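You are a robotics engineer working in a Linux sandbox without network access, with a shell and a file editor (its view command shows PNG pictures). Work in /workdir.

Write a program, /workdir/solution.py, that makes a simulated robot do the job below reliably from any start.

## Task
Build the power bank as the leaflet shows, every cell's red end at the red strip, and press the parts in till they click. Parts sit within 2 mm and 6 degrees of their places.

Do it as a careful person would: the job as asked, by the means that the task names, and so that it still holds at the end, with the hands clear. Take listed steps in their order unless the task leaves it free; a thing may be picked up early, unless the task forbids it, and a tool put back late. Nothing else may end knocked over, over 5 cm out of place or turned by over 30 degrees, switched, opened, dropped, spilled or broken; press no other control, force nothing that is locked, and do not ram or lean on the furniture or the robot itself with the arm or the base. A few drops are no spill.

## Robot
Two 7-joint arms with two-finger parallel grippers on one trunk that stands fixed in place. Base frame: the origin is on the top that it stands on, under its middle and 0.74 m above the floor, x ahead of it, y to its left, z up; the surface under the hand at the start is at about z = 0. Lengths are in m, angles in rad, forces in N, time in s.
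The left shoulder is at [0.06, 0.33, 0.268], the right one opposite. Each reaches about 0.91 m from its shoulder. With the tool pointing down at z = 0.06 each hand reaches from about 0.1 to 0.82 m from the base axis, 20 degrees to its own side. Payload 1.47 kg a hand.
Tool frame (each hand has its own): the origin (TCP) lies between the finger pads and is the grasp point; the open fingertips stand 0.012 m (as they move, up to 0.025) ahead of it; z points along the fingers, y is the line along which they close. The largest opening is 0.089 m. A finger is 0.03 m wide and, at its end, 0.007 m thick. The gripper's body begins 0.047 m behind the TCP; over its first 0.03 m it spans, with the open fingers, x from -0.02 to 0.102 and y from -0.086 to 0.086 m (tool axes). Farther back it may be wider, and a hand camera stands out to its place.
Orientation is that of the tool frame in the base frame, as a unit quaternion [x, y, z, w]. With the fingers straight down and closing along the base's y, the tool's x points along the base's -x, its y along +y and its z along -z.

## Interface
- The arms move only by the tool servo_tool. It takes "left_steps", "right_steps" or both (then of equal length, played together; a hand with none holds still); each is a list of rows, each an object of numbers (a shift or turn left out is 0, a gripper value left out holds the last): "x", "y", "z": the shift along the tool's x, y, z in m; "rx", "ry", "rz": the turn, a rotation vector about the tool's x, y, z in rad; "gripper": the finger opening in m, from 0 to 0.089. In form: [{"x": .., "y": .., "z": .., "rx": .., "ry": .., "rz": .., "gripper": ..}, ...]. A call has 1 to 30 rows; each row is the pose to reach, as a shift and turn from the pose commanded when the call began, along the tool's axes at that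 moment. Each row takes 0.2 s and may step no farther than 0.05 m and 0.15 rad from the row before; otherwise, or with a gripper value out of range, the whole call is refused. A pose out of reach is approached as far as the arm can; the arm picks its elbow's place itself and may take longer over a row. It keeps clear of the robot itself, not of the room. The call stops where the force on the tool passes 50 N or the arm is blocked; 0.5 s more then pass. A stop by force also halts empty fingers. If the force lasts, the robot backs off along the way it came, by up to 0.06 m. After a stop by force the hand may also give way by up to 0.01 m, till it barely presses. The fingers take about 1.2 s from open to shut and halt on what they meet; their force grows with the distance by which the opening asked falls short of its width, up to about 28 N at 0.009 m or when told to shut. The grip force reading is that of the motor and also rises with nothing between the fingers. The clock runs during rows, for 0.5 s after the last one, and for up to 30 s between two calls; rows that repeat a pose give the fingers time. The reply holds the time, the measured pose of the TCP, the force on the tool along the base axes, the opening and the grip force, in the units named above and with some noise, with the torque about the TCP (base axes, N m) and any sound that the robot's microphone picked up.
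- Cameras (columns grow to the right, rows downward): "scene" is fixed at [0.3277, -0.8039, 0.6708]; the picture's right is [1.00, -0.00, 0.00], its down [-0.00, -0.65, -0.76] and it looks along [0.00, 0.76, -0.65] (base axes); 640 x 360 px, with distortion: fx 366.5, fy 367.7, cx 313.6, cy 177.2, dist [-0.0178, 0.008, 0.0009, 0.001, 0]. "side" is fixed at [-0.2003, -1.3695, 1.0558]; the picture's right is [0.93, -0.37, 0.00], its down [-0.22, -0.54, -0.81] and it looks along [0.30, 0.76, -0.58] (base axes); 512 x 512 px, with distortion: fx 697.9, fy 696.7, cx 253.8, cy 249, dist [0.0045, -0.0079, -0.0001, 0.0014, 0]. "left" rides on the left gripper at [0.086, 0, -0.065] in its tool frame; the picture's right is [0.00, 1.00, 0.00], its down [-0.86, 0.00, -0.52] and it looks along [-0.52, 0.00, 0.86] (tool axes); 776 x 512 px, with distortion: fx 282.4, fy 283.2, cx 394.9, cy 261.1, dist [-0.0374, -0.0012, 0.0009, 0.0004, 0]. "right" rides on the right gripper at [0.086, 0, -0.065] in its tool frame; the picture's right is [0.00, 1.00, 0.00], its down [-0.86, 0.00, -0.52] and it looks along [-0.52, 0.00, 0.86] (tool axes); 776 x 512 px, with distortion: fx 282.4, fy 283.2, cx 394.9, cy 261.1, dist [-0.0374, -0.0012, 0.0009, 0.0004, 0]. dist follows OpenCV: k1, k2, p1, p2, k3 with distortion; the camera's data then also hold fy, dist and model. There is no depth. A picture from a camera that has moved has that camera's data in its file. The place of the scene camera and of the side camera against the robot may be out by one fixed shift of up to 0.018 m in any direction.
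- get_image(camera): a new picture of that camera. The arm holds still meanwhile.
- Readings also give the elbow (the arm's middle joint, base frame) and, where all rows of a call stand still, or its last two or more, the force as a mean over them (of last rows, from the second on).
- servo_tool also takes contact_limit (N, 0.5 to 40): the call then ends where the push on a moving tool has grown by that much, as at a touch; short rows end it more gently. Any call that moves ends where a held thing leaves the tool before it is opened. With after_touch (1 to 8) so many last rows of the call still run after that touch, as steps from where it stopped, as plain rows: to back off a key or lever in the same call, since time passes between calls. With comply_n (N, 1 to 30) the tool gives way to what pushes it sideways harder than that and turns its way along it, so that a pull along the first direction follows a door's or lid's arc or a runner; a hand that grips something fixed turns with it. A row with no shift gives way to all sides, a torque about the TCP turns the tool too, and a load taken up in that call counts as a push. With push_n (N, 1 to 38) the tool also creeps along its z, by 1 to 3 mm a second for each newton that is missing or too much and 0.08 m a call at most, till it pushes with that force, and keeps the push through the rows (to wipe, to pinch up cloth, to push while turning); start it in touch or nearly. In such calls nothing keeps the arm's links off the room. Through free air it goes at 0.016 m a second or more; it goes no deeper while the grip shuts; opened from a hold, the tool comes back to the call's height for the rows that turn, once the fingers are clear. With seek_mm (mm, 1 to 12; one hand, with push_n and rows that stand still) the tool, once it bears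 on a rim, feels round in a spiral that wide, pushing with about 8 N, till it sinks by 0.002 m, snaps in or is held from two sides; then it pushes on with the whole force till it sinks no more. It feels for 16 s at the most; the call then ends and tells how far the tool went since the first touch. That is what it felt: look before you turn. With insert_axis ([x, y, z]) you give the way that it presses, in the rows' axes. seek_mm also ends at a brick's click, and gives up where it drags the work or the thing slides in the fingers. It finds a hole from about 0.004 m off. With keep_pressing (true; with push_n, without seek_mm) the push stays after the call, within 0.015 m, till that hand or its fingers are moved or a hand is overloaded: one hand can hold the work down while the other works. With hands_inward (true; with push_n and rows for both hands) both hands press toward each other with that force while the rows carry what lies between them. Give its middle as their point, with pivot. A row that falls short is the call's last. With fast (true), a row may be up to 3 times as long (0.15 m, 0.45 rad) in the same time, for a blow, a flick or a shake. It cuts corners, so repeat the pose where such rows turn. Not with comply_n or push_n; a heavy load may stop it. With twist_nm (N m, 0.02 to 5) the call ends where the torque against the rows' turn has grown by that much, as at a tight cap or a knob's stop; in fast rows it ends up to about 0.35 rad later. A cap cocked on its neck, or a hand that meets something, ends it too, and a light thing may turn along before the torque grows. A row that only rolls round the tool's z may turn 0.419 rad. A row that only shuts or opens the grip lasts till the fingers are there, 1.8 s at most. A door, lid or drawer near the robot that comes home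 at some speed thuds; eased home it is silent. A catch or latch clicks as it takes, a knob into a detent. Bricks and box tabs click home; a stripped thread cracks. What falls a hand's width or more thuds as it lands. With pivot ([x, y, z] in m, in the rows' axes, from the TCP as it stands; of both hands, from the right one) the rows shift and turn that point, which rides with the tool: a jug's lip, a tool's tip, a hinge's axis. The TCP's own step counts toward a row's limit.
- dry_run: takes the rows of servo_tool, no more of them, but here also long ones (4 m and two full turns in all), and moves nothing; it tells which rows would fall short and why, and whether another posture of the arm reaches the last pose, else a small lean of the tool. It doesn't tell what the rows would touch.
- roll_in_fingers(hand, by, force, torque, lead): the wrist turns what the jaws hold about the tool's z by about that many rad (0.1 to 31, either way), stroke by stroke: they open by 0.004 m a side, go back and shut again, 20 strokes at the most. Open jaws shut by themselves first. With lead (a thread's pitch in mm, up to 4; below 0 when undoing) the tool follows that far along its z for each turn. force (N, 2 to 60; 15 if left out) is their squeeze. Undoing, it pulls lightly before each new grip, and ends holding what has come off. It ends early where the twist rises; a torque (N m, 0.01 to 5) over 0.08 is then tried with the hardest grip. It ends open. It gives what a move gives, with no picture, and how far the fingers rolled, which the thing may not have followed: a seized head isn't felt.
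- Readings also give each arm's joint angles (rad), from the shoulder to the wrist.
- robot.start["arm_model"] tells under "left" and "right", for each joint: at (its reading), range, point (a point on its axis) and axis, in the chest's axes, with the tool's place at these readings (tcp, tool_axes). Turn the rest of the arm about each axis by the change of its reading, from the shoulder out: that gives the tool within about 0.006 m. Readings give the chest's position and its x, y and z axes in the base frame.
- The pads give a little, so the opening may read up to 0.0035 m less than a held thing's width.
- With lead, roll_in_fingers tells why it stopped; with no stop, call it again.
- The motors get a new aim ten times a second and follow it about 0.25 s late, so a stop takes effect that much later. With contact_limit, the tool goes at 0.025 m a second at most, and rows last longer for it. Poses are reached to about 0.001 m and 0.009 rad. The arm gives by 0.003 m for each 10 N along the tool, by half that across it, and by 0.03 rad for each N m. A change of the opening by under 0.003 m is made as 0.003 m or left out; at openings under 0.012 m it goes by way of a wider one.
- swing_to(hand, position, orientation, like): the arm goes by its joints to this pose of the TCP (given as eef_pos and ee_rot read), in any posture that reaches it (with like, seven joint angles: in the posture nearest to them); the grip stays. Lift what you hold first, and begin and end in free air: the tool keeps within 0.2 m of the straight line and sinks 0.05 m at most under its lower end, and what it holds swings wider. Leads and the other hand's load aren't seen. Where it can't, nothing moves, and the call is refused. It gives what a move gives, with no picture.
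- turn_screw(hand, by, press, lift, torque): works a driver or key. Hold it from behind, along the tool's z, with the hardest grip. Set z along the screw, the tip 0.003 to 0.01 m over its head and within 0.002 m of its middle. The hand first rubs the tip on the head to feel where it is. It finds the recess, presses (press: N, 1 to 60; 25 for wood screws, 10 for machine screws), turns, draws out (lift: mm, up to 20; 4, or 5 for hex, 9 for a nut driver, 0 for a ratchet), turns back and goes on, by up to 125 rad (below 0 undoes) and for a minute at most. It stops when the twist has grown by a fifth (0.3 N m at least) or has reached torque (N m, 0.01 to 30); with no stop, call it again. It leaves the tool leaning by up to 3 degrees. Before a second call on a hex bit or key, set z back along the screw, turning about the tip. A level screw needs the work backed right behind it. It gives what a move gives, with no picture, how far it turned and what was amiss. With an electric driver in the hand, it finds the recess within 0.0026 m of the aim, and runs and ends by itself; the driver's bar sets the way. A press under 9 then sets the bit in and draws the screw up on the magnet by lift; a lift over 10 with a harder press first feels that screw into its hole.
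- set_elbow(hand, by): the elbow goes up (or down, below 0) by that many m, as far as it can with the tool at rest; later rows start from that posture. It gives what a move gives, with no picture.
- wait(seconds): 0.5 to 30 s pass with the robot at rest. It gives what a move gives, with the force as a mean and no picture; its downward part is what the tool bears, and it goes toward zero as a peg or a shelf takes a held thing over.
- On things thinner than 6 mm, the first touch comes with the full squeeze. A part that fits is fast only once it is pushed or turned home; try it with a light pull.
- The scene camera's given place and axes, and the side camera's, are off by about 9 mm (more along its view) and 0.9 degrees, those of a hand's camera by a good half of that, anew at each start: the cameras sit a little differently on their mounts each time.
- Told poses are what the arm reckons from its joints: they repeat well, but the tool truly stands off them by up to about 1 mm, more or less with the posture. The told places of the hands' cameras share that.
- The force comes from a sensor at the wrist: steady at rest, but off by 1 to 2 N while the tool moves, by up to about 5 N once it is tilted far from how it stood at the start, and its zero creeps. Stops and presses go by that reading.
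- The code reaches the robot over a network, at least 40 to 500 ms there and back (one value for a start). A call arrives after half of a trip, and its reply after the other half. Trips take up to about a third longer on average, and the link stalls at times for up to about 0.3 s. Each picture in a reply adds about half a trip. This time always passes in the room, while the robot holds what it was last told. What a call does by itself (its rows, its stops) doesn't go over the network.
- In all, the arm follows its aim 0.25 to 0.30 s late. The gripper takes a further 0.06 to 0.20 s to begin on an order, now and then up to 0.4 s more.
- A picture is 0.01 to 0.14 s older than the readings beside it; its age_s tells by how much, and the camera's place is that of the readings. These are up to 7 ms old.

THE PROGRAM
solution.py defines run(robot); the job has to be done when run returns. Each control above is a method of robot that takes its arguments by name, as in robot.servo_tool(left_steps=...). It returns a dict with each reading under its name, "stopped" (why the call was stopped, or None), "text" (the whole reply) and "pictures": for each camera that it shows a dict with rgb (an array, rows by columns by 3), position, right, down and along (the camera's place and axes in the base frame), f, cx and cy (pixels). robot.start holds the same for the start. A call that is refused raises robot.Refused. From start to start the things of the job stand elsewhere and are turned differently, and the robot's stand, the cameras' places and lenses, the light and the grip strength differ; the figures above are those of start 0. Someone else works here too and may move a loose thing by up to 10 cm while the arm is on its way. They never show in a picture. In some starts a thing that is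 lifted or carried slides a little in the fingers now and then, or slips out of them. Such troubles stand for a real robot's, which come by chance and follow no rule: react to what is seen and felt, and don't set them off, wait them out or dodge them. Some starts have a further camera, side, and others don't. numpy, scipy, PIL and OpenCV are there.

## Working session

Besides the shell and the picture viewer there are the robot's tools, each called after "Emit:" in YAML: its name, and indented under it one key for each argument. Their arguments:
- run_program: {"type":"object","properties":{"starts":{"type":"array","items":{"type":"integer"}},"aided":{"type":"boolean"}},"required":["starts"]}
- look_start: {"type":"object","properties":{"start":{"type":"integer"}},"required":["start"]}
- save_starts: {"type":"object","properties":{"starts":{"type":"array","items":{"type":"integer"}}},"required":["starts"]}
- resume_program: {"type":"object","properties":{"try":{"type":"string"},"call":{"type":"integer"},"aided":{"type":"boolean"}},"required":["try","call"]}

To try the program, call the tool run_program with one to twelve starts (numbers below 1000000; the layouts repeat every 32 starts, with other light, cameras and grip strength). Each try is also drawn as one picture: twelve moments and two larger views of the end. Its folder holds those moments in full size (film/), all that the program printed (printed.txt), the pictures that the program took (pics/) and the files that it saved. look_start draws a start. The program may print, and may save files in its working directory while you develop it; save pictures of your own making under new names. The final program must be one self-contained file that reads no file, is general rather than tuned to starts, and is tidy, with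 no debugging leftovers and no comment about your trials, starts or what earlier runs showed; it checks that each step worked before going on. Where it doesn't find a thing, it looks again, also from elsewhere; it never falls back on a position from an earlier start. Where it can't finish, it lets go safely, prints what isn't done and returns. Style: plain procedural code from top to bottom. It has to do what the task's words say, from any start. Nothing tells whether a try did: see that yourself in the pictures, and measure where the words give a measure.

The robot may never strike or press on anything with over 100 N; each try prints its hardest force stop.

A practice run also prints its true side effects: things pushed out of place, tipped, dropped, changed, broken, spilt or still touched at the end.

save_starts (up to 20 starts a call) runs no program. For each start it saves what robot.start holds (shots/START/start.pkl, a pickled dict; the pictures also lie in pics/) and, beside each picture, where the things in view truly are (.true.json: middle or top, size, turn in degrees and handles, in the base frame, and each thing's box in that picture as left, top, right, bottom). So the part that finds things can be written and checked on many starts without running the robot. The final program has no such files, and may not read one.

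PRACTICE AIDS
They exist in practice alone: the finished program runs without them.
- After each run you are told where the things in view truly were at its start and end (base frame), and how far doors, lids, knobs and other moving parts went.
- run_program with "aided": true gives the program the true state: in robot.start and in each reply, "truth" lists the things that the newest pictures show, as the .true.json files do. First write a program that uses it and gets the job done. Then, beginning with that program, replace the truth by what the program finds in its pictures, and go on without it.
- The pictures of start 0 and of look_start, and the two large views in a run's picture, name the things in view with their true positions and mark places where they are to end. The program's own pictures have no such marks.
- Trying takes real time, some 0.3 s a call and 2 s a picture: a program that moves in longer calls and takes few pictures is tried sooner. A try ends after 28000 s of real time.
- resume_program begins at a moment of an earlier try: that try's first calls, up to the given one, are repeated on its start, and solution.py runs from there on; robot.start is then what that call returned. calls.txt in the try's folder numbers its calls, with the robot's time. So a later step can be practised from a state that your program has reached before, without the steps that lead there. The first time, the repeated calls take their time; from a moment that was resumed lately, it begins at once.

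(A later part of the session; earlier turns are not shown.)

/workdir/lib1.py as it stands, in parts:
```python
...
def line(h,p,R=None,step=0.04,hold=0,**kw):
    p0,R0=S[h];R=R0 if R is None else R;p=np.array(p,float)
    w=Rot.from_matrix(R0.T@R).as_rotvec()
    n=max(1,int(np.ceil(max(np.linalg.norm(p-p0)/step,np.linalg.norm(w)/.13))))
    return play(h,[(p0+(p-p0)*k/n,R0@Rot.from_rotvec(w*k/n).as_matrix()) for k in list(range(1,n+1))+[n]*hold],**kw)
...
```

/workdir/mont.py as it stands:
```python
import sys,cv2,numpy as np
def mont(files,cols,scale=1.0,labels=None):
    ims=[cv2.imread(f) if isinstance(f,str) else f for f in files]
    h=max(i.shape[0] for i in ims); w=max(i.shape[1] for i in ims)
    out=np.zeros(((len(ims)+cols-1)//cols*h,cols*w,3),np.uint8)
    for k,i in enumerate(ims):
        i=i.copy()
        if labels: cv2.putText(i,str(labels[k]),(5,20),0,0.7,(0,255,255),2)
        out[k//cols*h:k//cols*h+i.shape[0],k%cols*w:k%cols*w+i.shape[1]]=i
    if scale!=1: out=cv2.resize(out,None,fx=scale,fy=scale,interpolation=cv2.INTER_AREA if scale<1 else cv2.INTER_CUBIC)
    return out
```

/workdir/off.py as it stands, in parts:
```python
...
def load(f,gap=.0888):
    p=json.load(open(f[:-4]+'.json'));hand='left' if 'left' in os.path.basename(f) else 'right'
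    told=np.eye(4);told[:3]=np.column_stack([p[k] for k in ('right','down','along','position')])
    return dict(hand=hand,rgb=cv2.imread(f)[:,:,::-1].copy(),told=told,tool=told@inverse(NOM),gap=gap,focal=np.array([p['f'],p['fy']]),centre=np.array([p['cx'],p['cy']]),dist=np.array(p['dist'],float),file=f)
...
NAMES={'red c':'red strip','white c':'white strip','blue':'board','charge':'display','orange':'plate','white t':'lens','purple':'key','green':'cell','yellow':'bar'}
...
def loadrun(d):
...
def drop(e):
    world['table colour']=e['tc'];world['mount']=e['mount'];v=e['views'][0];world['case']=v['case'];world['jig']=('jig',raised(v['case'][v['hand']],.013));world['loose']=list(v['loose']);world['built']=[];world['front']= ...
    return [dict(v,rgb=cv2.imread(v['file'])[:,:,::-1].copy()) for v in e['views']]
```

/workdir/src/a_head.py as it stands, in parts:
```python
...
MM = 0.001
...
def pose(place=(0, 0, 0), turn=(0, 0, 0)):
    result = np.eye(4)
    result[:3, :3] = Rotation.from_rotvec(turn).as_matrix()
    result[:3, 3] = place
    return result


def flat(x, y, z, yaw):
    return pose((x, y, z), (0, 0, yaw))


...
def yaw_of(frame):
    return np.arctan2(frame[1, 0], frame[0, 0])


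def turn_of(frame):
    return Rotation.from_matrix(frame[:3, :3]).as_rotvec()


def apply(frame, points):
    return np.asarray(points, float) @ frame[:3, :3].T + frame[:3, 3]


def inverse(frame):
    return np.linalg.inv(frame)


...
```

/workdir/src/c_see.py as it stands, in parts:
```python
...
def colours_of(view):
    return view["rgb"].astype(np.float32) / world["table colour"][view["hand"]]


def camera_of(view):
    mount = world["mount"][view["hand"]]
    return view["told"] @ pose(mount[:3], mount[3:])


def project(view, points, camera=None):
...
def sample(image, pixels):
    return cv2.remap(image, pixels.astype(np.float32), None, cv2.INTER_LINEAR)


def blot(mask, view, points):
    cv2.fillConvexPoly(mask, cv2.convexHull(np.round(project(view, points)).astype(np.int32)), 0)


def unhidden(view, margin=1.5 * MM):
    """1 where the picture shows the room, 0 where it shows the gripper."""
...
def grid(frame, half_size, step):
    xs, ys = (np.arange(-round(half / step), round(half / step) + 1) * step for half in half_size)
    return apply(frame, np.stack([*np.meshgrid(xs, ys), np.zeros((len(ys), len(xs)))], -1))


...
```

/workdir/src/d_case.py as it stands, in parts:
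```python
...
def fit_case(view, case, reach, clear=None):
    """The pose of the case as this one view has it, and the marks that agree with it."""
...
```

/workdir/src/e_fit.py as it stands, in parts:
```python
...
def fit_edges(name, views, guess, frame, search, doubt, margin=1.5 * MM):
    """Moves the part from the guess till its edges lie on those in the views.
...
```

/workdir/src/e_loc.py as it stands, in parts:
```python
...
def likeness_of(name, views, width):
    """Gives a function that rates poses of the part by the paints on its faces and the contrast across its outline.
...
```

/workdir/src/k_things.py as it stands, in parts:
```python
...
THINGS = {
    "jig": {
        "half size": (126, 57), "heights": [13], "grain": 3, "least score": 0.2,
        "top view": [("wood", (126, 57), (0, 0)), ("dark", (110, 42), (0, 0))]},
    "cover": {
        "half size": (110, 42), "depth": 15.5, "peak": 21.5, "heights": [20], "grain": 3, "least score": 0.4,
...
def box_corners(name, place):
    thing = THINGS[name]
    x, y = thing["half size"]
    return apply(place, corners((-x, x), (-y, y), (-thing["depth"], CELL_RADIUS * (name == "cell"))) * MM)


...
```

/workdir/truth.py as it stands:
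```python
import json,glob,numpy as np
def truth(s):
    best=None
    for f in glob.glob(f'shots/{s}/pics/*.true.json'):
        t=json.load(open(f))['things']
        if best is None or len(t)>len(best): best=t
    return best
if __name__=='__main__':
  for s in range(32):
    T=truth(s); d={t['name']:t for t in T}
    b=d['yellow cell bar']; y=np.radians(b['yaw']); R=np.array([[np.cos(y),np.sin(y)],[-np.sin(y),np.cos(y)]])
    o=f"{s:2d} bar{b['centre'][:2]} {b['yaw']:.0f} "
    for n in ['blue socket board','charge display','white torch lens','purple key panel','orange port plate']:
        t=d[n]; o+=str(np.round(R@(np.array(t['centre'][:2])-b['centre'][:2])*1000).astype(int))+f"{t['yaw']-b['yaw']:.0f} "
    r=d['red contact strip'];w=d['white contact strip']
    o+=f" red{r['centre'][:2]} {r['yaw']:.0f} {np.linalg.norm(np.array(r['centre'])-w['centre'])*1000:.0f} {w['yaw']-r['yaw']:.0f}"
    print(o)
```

```bash
cd /workdir && export OMP_NUM_THREADS=1 && ls runs | tr '\n' ' ' && cat > rel.py <<'EOF'
from off import *
def note(*a): pass
def six(T): return np.r_[T[:3,3]*1000,np.degrees(turn_of(T))]
R=[]
for d in sorted(sum([glob.glob('runs/%s_*'%p) for p in sys.argv[1:]],[])):
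    if not os.path.exists(d+'/views.pkl'): continue
    V=loadrun(d)
    for i,v in enumerate(V):
        p=v['plan']
        if not p or 'held' not in p or not v['truth'] or v['tag'].startswith('after') or v['gap']>.066: continue
        name=p['part'][0];guess=v['tool']@p['held'];case=v['case'][v['hand']]
        if np.abs(apply(inverse(case),guess[:3,3])[:2]).max()>.115 or np.abs(apply(inverse(case),guess[:3,3])[1])>.05 or name=='cover': continue
        if abs(v['gap']*1000-{'red strip':4,'white strip':4,'board':39,'display':28,'plate':3,'lens':4,'key':4,'cell':65,'bar':18}[name])>2: continue
        T=[t for t in v['truth'] if any(t['name'].startswith(k) and n==name for k,n in NAMES.items())]
        if not T: continue
        t=min(T,key=lambda t:np.linalg.norm(np.array(t['centre'])-guess[:3,3]))
        clear=unhidden(v)
        for n,pl in [(name,guess)]+[(n,case@s) for n,s in v['built'] if n in('cell','bar')]: blot(clear,v,box_corners(n,pl))
        seen,numbers,_=fit_case(v,case,.002,clear)
        pitch=1e-5 if name=='cell' else .015
        place,sup=fit_edges(name,[v],guess,v['tool']@pose((0,0,.022)),[5*MM,0,3*MM,0,3*pitch,0],np.array([.6*MM,.4*MM,1.5*MM,.003,pitch,.005]),0)
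        truecase=np.array([.32,np.round((case[1,3]+.02)/.1)*.1-.02,0])
        c=apply(guess,(0,0,0 if name=='cell' else -THINGS[name]['depth']*MM/2))
        ax=v['tool'][:3,:2]
        # true (seat-part) less believed (seat-part), tool x,y
        seatp=np.r_[apply(inverse(case),guess[:3,3])[:2],.015]
        tc=flat(*truecase,-np.pi/2)
        e=((apply(tc,seatp)-apply(flat(*seen[:2,3],0,yaw_of(seen)),seatp))-(np.array(t['centre'])-c))@ax*1000
        h=(place[:3,3]-guess[:3,3])@ax*1000
        tilt=seen[:3,2]@ax
        R.append((d,i,name,v['hand'],len(numbers),sup,*e,*h,*np.degrees(tilt),*((apply(tc,seatp)-apply(flat(*seen[:2,3],0,yaw_of(seen)),seatp))@ax*1000),(guess[2,3]-.015)*1000))
    del V
pickle.dump(R,open('rel.pkl','wb'))
for r in R:
    if 'strip' in r[2]: print(r[0][5:],r[1],r[2][:3],r[3][0],'n%d s%.2f'%r[4:6],'err %.1f %.1f held %.1f %.1f tilt %.2f %.2f case %.1f %.1f h%.0f'%r[6:])
EOF
python3 rel.py 024 025 026 028
```

```text
003_start7 004_start7 005_start7 006_start7 007_start7 008_start8 009_start7 010_start7 011_start7 012_start7 013_start7 014_start7 015_start7 016_start24 016_start25 018_start26 019_start0 019_start1 019_start13 019_start15 019_start20 019_start23 019_start24 019_start30 019_start5 019_start8 019_start9 020_start8 021_start7 022_start7 023_start7 024_start0 024_start23 024_start30 024_start9 025_start0 026_start1 026_start10 026_start11 026_start12 026_start13 026_start14 026_start2 026_start3 026_start4 026_start5 026_start6 026_start8 027_start16 027_start17 027_start19 027_start20 027_start21 027_start22 028_start0 028_start16 028_start17 028_start7 029_start7 Traceback (most recent call last):
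  File "/workdir/rel.py", line 7, in <module>
    V=loadrun(d)
  File "/workdir/off.py", line 29, in loadrun
    world['table colour']={h:table_colour([v for v in V[:8] if v['hand']==h]) for h in HANDS}
                             ~~~~~~~~~~~~^^^^^^^^^^^^^^^^^^^^^^^^^^^^^^^^^^^^
  File "<string>", line 90, in table_colour
ValueError: need at least one array to concatenate
```

```bash
cd /workdir && export OMP_NUM_THREADS=1 && python3 rel.py 024 026 028
```

```text
024_start0 20 red l n14 s1.00 err 0.3 0.8 held 0.2 -0.7 tilt -0.08 -0.24 case 1.1 1.5 h76
024_start0 24 whi l n14 s0.89 err -0.3 0.5 held 0.3 -0.4 tilt -0.16 -0.16 case 0.9 1.5 h77
024_start23 20 red r n14 s0.94 err 49.8 -49.8 held 0.1 0.5 tilt 0.16 -0.32 case 50.2 -50.5 h76
024_start23 24 whi l n15 s0.78 err 49.4 -49.0 held 0.5 -0.8 tilt 0.17 -0.00 case 49.4 -49.7 h75
024_start30 20 red l n14 s1.00 err 0.3 -0.2 held -0.8 0.3 tilt 0.23 -0.08 case 0.4 -1.7 h77
024_start30 24 whi l n15 s0.91 err -0.1 -1.0 held -0.5 0.7 tilt 0.11 0.08 case 0.4 -1.7 h76
024_start9 20 red r n14 s1.00 err 1.1 -1.0 held -0.6 0.7 tilt -0.33 -0.17 case 0.3 -1.3 h77
024_start9 24 whi r n16 s0.95 err 0.1 -0.2 held 0.1 0.0 tilt 0.23 0.25 case -0.2 -1.2 h76
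026_start1 20 red l n12 s0.52 err -0.1 -0.4 held -0.3 0.1 tilt 0.17 0.00 case -0.3 -0.4 h75
026_start1 24 whi l n15 s0.46 err -0.5 -0.4 held 3.8 0.6 tilt -0.24 0.25 case -0.8 -0.3 h75
026_start1 25 whi l n15 s0.48 err -0.1 0.0 held 2.2 0.5 tilt -0.24 0.08 case -0.8 0.0 h76
026_start1 26 whi l n14 s0.43 err 0.4 0.1 held 3.1 0.5 tilt -0.07 -0.09 case -0.5 -0.1 h76
026_start10 20 red l n15 s0.50 err 0.6 -1.7 held -0.8 0.6 tilt -0.15 -0.00 case 0.5 -1.6 h76
026_start10 21 red l n14 s0.75 err 0.4 -0.6 held -0.2 0.7 tilt 0.09 -0.08 case 0.4 -1.2 h75
026_start10 25 whi l n13 s0.75 err -0.2 -1.1 held -0.7 0.3 tilt -0.13 -0.16 case 0.4 -1.5 h76
026_start11 20 red r n12 s1.00 err -50.6 -50.1 held 0.2 -0.5 tilt 0.09 0.09 case -49.4 -49.7 h76
026_start11 24 whi l n14 s0.78 err 51.5 -50.3 held -0.4 0.9 tilt 0.01 -0.16 case 50.3 -50.1 h76
026_start12 20 red l n13 s0.87 err 0.2 0.4 held -0.5 -0.6 tilt -0.25 0.08 case -0.0 0.6 h76
026_start12 24 whi l n13 s1.00 err 0.8 -0.6 held -0.5 0.6 tilt -0.07 -0.09 case -0.0 -0.4 h75
026_start13 20 red l n15 s0.92 err 0.5 -0.1 held 0.3 -0.3 tilt 0.02 -0.01 case 1.5 -0.9 h77
026_start13 24 whi l n15 s0.91 err 0.6 -0.5 held -0.2 -0.4 tilt -0.08 0.07 case 1.2 -1.0 h76
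026_start14 20 red r n15 s1.00 err -0.2 0.7 held 0.1 -0.1 tilt 0.17 -0.01 case 0.4 0.4 h76
026_start14 23 whi r n15 s0.96 err 0.8 1.2 held -0.1 -0.3 tilt 0.17 0.33 case 0.9 0.6 h75
026_start14 24 whi r n15 s0.96 err 0.1 -0.3 held 0.4 -0.1 tilt 0.10 -0.24 case 0.6 -0.1 h77
026_start2 20 red l n14 s0.88 err 0.1 0.4 held 0.7 -0.4 tilt -0.15 0.01 case -0.8 0.4 h76
026_start2 24 whi l n14 s0.96 err 0.1 0.1 held 0.9 0.1 tilt 0.01 0.16 case -0.4 0.1 h75
026_start3 20 red l n12 s1.00 err -0.7 0.6 held 0.3 -0.6 tilt -0.16 0.00 case 0.2 1.1 h77
026_start3 24 whi l n13 s0.75 err 0.9 1.4 held -0.4 -1.1 tilt -0.08 0.08 case 0.5 1.4 h76
026_start4 20 red l n13 s0.61 err -10.8 -1.0 held 0.0 0.5 tilt -0.15 0.00 case 0.8 -1.2 h75
026_start4 21 red l n14 s0.61 err -11.7 -1.7 held 0.0 0.6 tilt 0.26 -0.08 case 0.7 -1.4 h76
026_start4 22 red l n13 s0.61 err -11.5 -0.7 held 0.0 0.5 tilt -0.07 -0.08 case 0.9 -1.3 h75
026_start4 25 red l n13 s0.79 err -1.3 -1.0 held 1.2 0.5 tilt 0.02 -0.16 case 0.9 -1.3 h76
026_start4 29 whi l n15 s0.61 err 0.8 -0.8 held 4.6 0.2 tilt -0.32 0.16 case 1.2 -1.2 h75
026_start4 30 whi l n16 s0.74 err 0.3 -0.5 held -0.1 0.7 tilt 0.24 -0.24 case 0.9 -0.7 h75
026_start5 20 red l n14 s1.00 err -49.0 51.3 held -0.4 -0.8 tilt -0.07 -0.24 case -49.3 51.2 h75
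026_start5 24 whi l n15 s0.89 err 50.8 49.4 held -0.1 -0.4 tilt 0.00 -0.00 case 50.7 50.3 h76
026_start6 20 red l n8 s1.00 err 0.0 0.4 held -0.6 -0.5 tilt -0.09 -0.08 case -0.5 0.3 h76
026_start6 24 whi l n15 s0.94 err 0.4 0.0 held 0.1 -0.9 tilt -0.16 0.17 case -0.7 0.4 h77
026_start8 20 red r n15 s1.00 err -0.1 -0.4 held 0.5 0.4 tilt 0.25 0.07 case 1.1 -0.2 h76
026_start8 24 whi r n15 s0.95 err 0.0 0.7 held 0.3 -0.1 tilt 0.35 -0.00 case 1.1 -0.1 h76
028_start0 25 red l n11 s1.00 err 0.2 0.8 held -0.2 -0.7 tilt -0.16 0.00 case 1.0 1.8 h59
028_start0 30 whi l n12 s1.00 err 0.4 0.5 held -0.2 -0.6 tilt -0.08 -0.08 case 1.1 1.6 h57
028_start16 25 red l n12 s1.00 err -0.1 0.2 held 0.1 0.2 tilt 0.17 0.01 case 1.1 0.3 h58
028_start16 26 red l n12 s0.96 err -1.0 -0.4 held 0.3 0.0 tilt -0.48 0.01 case 0.8 -0.0 h58
028_start16 31 whi l n12 s0.96 err -0.4 -0.4 held 1.4 0.1 tilt 0.10 -0.41 case -0.8 -0.4 h57
028_start17 25 red r n10 s1.00 err 0.2 0.7 held 0.2 -0.6 tilt 0.01 -0.00 case 0.7 1.2 h58
028_start17 26 red r n11 s1.00 err 0.2 0.9 held -0.0 -0.7 tilt -0.07 -0.08 case 0.8 1.4 h58
028_start17 31 whi r n11 s1.00 err -0.2 0.9 held 0.5 -1.0 tilt 0.42 0.09 case 1.2 1.2 h59
028_start7 25 red l n11 s0.96 err 0.2 -0.3 held 1.0 0.4 tilt 0.01 -0.00 case -0.3 -0.4 h57
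028_start7 26 red l n11 s1.00 err 0.5 -0.2 held -1.1 0.4 tilt 0.42 -0.08 case -0.6 -0.7 h58
028_start7 31 whi l n11 s0.92 err -0.5 -1.0 held 1.2 0.3 tilt 0.08 -0.08 case -0.8 -0.6 h57
```

```bash
cd /workdir && python3 - <<'EOF'
import pickle,numpy as np
R=pickle.load(open('rel.pkl','rb'))
for grp in (['red strip','white strip'],['board'],['display'],['plate'],['lens','key'],['cell'],['bar']):
    A=np.array([r[4:] for r in R if r[2] in grp and abs(r[6])<4 and abs(r[7])<4])
    ok=A[:,1]>.7
    print(grp,len(A),ok.sum(),'all rms x %.2f y %.2f'%tuple(np.sqrt((A[:,2:4]**2).mean(0))),end=' ')
    if ok.sum()>4:
      B=A[ok]
      for k in (0,1):
        e,h=B[:,2+k],B[:,4+k];X=np.c_[h,np.ones(len(h))];c=np.linalg.lstsq(X,e,rcond=None)[0]
        print('| %s rms %.2f with held %.2f slope %.2f off %.2f'%('xy'[k],np.sqrt((e**2).mean()),np.sqrt(((e+h)**2).mean()),*c),end=' ')
    print()
# per run & hand: consistency of held y / err y
import collections
G=collections.defaultdict(list)
for r in R:
    if abs(r[6])<4 and abs(r[7])<4: G[r[0][5:],r[3]].append(r)
for k,g in G.items():
    print(k,' '.join('%s:%.1f/%s'%(r[2][:2],r[7],'%.1f'%-r[9] if r[5]>.7 else '-') for r in g)[:230])
EOF
```

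```text
['red strip', 'white strip'] 42 36 all rms x 0.50 y 0.69 | x rms 0.50 with held 0.54 slope -0.47 off 0.14 | y rms 0.67 with held 0.41 slope -1.03 off -0.07 
['board'] 16 15 all rms x 0.59 y 0.55 | x rms 0.61 with held 0.53 slope -1.58 off 0.24 | y rms 0.51 with held 0.32 slope -1.03 off 0.01 
['display'] 15 1 all rms x 0.66 y 0.61 
['plate'] 11 3 all rms x 0.49 y 0.53 
['lens', 'key'] 22 0 all rms x 0.68 y 0.81 
['cell'] 74 51 all rms x 0.97 y 0.79 | x rms 0.99 with held 0.89 slope -1.87 off -0.51 | y rms 0.76 with held 0.66 slope -0.73 off -0.09 
['bar'] 9 9 all rms x 0.49 y 0.84 | x rms 0.49 with held 0.40 slope -0.71 off -0.04 | y rms 0.84 with held 0.36 slope -1.56 off -0.07 
('024_start0', 'left') re:0.8/0.7 wh:0.5/0.4
('024_start0', 'right') bo:0.5/0.3 di:0.0/-
('024_start30', 'left') re:-0.2/-0.3 wh:-1.0/-0.7
('024_start30', 'right') bo:-0.6/-0.3 di:0.0/-
('024_start9', 'right') re:-1.0/-0.7 wh:-0.2/-0.0 bo:-0.5/-0.5 di:-0.9/- pl:-0.2/-0.3 le:-0.6/- ke:-1.3/- ce:-0.4/0.3 ce:-0.6/-0.0 ce:0.6/0.1 ce:-1.0/-0.3 ce:-1.0/-0.2 ce:-0.0/- ce:-1.1/-0.6 ba:-1.0/-0.6
('026_start1', 'left') re:-0.4/- wh:-0.4/- wh:0.0/- wh:0.1/-
('026_start10', 'left') re:-1.7/- re:-0.6/-0.7 wh:-1.1/-0.3 bo:-0.4/-0.6 di:-0.8/- pl:-0.0/- le:1.1/- ke:1.1/- ce:1.1/0.3 ce:-0.8/-0.1 ce:1.4/0.3 ce:-1.0/-0.5 ce:1.1/- ce:1.4/- ce:-0.7/- ba:0.8/0.6
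('026_start12', 'left') re:0.4/0.6 wh:-0.6/-0.6
('026_start12', 'right') bo:0.3/0.2
('026_start13', 'left') re:-0.1/0.3 wh:-0.5/0.4 bo:0.4/-0.4 ce:-0.1/-0.1 ce:0.1/-0.4 ce:0.1/0.0 ce:0.7/- ce:0.6/- ce:-0.8/- ce:-0.1/- ce:-1.0/0.7
('026_start13', 'right') di:0.9/- pl:-0.4/- le:0.4/- ke:0.5/- ba:-1.1/-0.5
('026_start14', 'right') re:0.7/0.1 wh:1.2/0.3 wh:-0.3/0.1 bo:-0.5/-0.2 di:-0.7/- pl:0.1/0.2 le:0.7/- ke:0.1/- ce:0.0/-0.1 ce:0.5/-0.1 ce:-0.7/-0.2 ce:-0.0/-0.3 ce:1.0/- ba:0.1/0.3
('026_start2', 'left') re:0.4/0.4 wh:0.1/-0.1 ce:1.2/0.2 ce:0.3/0.2 ce:0.3/-0.2 ce:-0.0/-0.0 ce:0.3/-0.3 ce:0.2/0.3 ce:-0.1/- ce:0.0/-
('026_start2', 'right') bo:-0.2/-0.3 di:-0.7/- pl:0.4/- le:0.0/- ke:-0.5/- ba:-0.0/-0.1
('026_start3', 'left') re:0.6/0.6 wh:1.4/1.1
('026_start3', 'right') bo:-0.1/-0.0 di:1.1/-
('026_start4', 'left') re:-1.0/-0.5 wh:-0.8/- wh:-0.5/-0.7 ce:-1.4/-0.3 ce:-1.4/-0.3 ce:-1.3/-0.2 ce:1.1/0.1 ce:0.6/0.7
('026_start4', 'right') bo:0.0/0.4 di:0.1/0.2 pl:-0.4/- le:-1.1/- ke:-0.8/-
('026_start6', 'left') re:0.4/0.5 wh:0.0/0.9 bo:-1.4/-0.9 di:-0.7/- ce:0.9/1.2 ce:-0.1/-0.3 ce:-0.5/-1.3 ce:0.6/1.3 ce:0.9/1.0
('026_start6', 'right') pl:-0.6/-0.4 le:0.9/- ke:-0.2/-
('026_start8', 'right') re:-0.4/-0.4 wh:0.7/0.1 bo:-0.3/-0.3 di:-0.3/- pl:-1.0/- le:-0.1/- ke:-0.7/- ce:-0.8/-0.9 ce:-0.3/-0.8 ce:0.3/0.0 ce:-0.2/0.1 ba:-0.5/-0.3
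('026_start8', 'left') ce:0.5/-
('028_start0', 'left') re:0.8/0.7 wh:0.5/0.6 ce:-0.3/-0.8 ce:-0.7/-1.5 ce:-0.1/-0.9 ce:-1.6/- ce:0.5/0.1 ce:-0.8/- ce:-1.2/- ce:-1.1/-
('028_start0', 'right') bo:0.1/0.2 di:-0.1/- pl:-0.9/- le:1.2/- ke:1.0/- ba:1.1/0.8
('028_start16', 'left') re:0.2/-0.2 re:-0.4/-0.0 wh:-0.4/-0.1
('028_start16', 'right') bo:0.5/0.3 di:0.1/-
('028_start17', 'right') re:0.7/0.6 re:0.9/0.7 wh:0.9/1.0 bo:-1.0/- di:-0.6/- pl:0.0/- le:-1.2/- ke:-1.1/- ce:-0.9/0.0 ce:-1.2/-0.5 ce:1.4/- ce:1.0/- ce:-1.1/-0.3 ce:0.8/- ce:0.2/- ba:-1.1/-0.6
('028_start17', 'left') ce:-0.7/-
('028_start7', 'left') re:-0.3/-0.4 re:-0.2/-0.4 wh:-1.0/-0.3 ce:1.1/0.0 ce:0.3/- ce:-0.2/-0.0 ce:-0.7/-0.5 ce:-0.2/0.1 ce:-0.7/-0.1 ce:0.8/-
('028_start7', 'right') bo:-0.0/-0.2 di:0.4/- pl:-0.5/- le:-0.5/- ke:-0.2/- ce:-0.2/0.2 ba:1.0/0.4
```

```bash
cd /workdir && export OMP_NUM_THREADS=1 && cat > mos.py <<'EOF'
from off import *
ims=[];lab=[]
for d in sys.argv[1:]:
    d=glob.glob('runs/'+d)[0];V=loadrun(d)[:8]
    pts=grid(flat(.26,0,0,0),(.32,.95),.004);S=0;W=1e-3
    for v in V:
        px=project(v,pts);off=camera_of(v)[:3,3]-pts
        w=sample(unhidden(v,.004),px)*(off[...,2]/(off**2).sum(-1))**2
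        S=S+sample(colours_of(v),px)*w[...,None];W=W+w
    im=np.clip(S/W[...,None]*170,0,255).astype(np.uint8)[...,::-1]
    im=np.ascontiguousarray(im.transpose(1,0,2)[::-1,::-1])
    for y in (-.8,-.5,0,.5,.8): cv2.line(im,(int((.95-y)/.004),150),(int((.95-y)/.004),160),(0,0,255),1)
    ims.append(im);lab.append(d[5:])
cv2.imwrite('v/m1.png',mont(ims,3,1,lab))
EOF
python3 mos.py 028_start16 028_start17 028_start0 028_start7 026_start1 026_start10 026_start11 026_start12 026_start13 026_start14 026_start2 026_start3 026_start4 026_start5 026_start6 026_start8 024_start23 024_start30
```

```text
(no output)
```

View /workdir/v/m1.png

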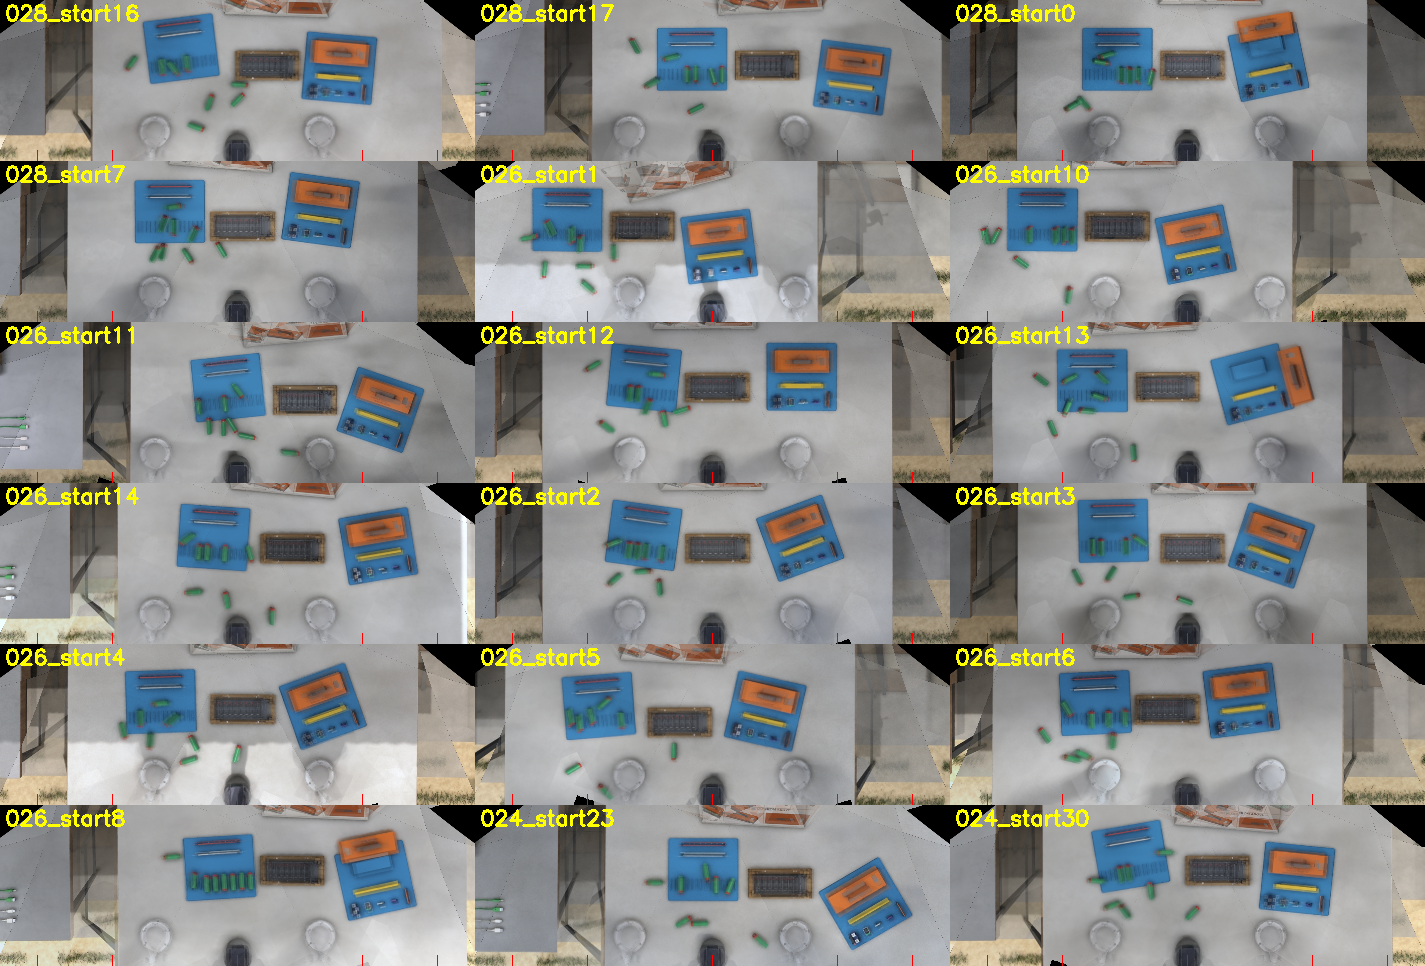

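```bash
cd /workdir && grep " mv \(9[3-9]\|10[0-7]\|13[5-9]\|140\) \|in above" runs/028_start7/log.txt | head -32 | cut -c1-330 | sed 's/ q .*//'; head -c 600 runs/028_start7/calls.txt
```

```text
 mv 93 l t158 at [354.4  -2.1  75.8] miss [ 0.  -0.2 -0.5 -2.6 -2.8  0.1] F [ 0.   0.1 -0.3] op 4.0   
 mv 94 l t160 at [354.4  -2.2  66.1] miss [ 0.  -0.2 10.7 -3.5 -0.8 -2.7] F [0.  0.2 0.8] op 4.0 {'contact_limit': 4} STOP 
  in above 10.7 [ 0.4 -1.2 14.8 -0.2] call 94
 mv 95 l t161 at [354.1  -2.2  78.2] miss [-0.3 -0.2 -0.1  2.9 -0.7 -3.6] F [ 0.3  0.1 -0.4] op 4.0   
 mv 96 l t162 at [353.2  -2.   76. ] miss [-0.4 -0.1 -0.3  1.6 -1.4 -4.1] F [ 0.1 -0.1 -0.1] op 4.0   
 mv 97 l t164 at [353.9  -2.4  65.7] miss [ 0.4 -0.5 10.3 -8.6 -2.5 -1.9] F [ 0.1 -0.4  1.2] op 4.0 {'contact_limit': 4} STOP 
  in above 10.3 [ 0.6 -1.6 14.4 -0.2] call 97
 mv 98 l t165 at [353.6  -2.2  78.4] miss [ 0.  -0.2  0.1  3.  -3.4 -2.9] F [ 0.3  0.2 -0.4] op 4.0   
 mv 99 l t166 at [353.4  -3.2  76.1] miss [-0.2 -0.1 -0.2  1.6 -4.2 -4.1] F [ 0.4  0.2 -0.1] op 4.0   
 mv 100 l t169 at [353.6  -3.2  66. ] miss [ 0.1 -0.1 10.6 -2.9 -1.9 -1.9] F [ 0.4 -0.1  0.8] op 4.0 {'contact_limit': 4} STOP 
  in above 10.6 [ 1.3 -1.9 14.7 -0.2] call 100
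 mv 101 l t170 at [352.8  -2.7  77.9] miss [-0.8  0.4 -0.4 -0.9 -0.1 -1.5] F [ 0.3 -0.3 -0.5] op 4.0   
 mv 102 l t170 at [353.1  -0.5  75.4] miss [-0.5  0.2 -0.9  1.6 -1.4 -2.7] F [ 0.3  0.  -0.5] op 4.0   
 mv 103 l t173 at [353.5  -0.2  62.9] miss [0.  0.5 7.5 2.7 0.3 6.3] F [0.3 0.  0.1] op 4.0 {'contact_limit': 4} STOP 
  in above 7.5 [-1.8 -2.1 11.6  0.3] call 103
 mv 104 l t174 at [353.3  -0.3  63.9] miss [-0.2 -0.1  0.2 -2.8 -0.  -0. ] F [ 0.2  0.  -0.5] op 4.0   
 mv 105 l t177 at [356.1   0.1  63.4] miss [-0.9  0.3 -0.3  6.2  0.  -5.7] F [-1.2  0.1 -0.1] op 4.0 {'contact_limit': 3}  
 mv 106 l t178 at [356.3  -0.   63.3] miss [-0.8  0.2 -0.4  3.6  4.3 -3.1] F [-2.2  0.2  0.1] op 4.0   
 mv 107 l t180 at [356.4  -1.1  60.8] miss [-0.5 -1.   5.4 11.3  3.4 -2.5] F [-0.9 -2.2  1. ] op 4.0 {'contact_limit': 9} STOP 
  in above 5.4 [-1.1  0.7  9.5  0.1] call 107
  in above 7.2 [-1.3 -2.2 11.3  0.1] call 110
  in above 5.6 [-1.2  0.8  9.7 -0.1] call 114
  in above 10.4 [ 0.  -1.6 14.5 -0.1] call 117
  in above 7.4 [-2.8 -2.2 11.5 -0.1] call 120
  in above 3.8 [-2.2  0.7  7.9 -0.2] call 124
  in above 11.9 [ 2.2 -1.9 16.  -0.1] call 127
  in above 8.3 [-4.6 -3.1 12.4  0.4] call 130
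 mv 135 l t218 at [355.1   0.3  76.7] miss [ 0.4  0.3 -0.2  1.7 -4.1  0.7] F [ 0.2 -0.2 -0.7] op 4.0   
 mv 136 l t221 at [354.9  -0.2  60.8] miss [ 0.1 -0.3  5.1  1.4 -3.3 -2.3] F [ 0.4 -0.6 -0.5] op 4.0 {'contact_limit': 4} STOP 
  in above 5.1 [ 0.2 -0.9  8.9 -0.1] call 136
 mv 137 l t222 at [355.   -0.1  61.6] miss [ 0.1  0.1  0.  -0.  -0.  -0. ] F [ 0.3  0.1 -0.7] op 4.0   
 mv 138 l t225 at [356.2  -0.6  61.3] miss [-2.2 -0.4 -0.3 -0.  -0.  -0. ] F [-0.6  0.4 -0.6] op 4.0 {'contact_limit': 3} STOP 
1 3.8 s swing_to
2 7.6 s swing_to
3 11.4 s servo_tool
4 11.5 s dry_run
5 15.3 s servo_tool
6 15.4 s get_image
7 15.6 s dry_run
8 18.2 s servo_tool
9 18.3 s get_image
10 18.5 s dry_run
11 21.1 s servo_tool
12 21.2 s get_image
13 21.4 s dry_run
14 24.1 s servo_tool
15 24.2 s get_image
16 26.7 s servo_tool
17 26.8 s dry_run
18 29.1 s servo_tool
19 29.2 s get_image
20 29.3 s dry_run
21 32.0 s servo_tool
22 32.1 s get_image
23 32.3 s dry_run
24 34.9 s servo_tool
25 35.0 s get_image
26 35.2 s dry_run
27 37.8 s servo_tool
28 38.0 s get_image
29 39.9 s dry_run
30 41.9 s servo_tool
31 42.0 s get_image
```

```bash
cd /workdir && export OMP_NUM_THREADS=1 && cat > tq.py <<'EOF'
from off import *
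D=pickle.load(open('drops.pkl','rb'));L=pickle.load(open('located.pkl','rb'));import collections
G=collections.defaultdict(list);rng=np.random.default_rng(0)
for i,e in enumerate(D):
    V=drop(e);P,s=L[i];n=e['name']
    for v in V:
        f=likeness_of(n,[v],1)
        others=[pose((.05*np.cos(a),.05*np.sin(a),0))@P for a in rng.uniform(0,6.3,4)]
        r=f(np.array([P]+others));G[n].append(r/s)
for n,g in G.items():
    g=np.array(g);print(n,'there',np.round(np.percentile(g[:,0],[0,10,50]),2).tolist(),'gone',np.round(np.percentile(g[:,1:],[50,90,100]),2).tolist())
EOF
python3 tq.py
```

```text
red strip there [0.63, 0.66, 0.73] gone [0.1, 0.26, 0.48]
white strip there [0.53, 0.64, 0.76] gone [0.25, 0.48, 0.63]
board there [0.61, 0.66, 0.75] gone [0.27, 0.35, 0.48]
display there [0.49, 0.64, 0.75] gone [0.2, 0.36, 0.53]
lens there [0.59, 0.64, 0.72] gone [0.19, 0.35, 0.42]
key there [0.61, 0.7, 0.74] gone [0.09, 0.17, 0.23]
cell there [0.51, 0.66, 0.74] gone [0.12, 0.2, 0.36]
bar there [0.66, 0.69, 0.76] gone [0.12, 0.23, 0.58]
cover there [0.63, 0.66, 0.71] gone [0.23, 0.28, 0.34]
plate there [0.68, 0.71, 0.74] gone [0.2, 0.3, 0.39]
```

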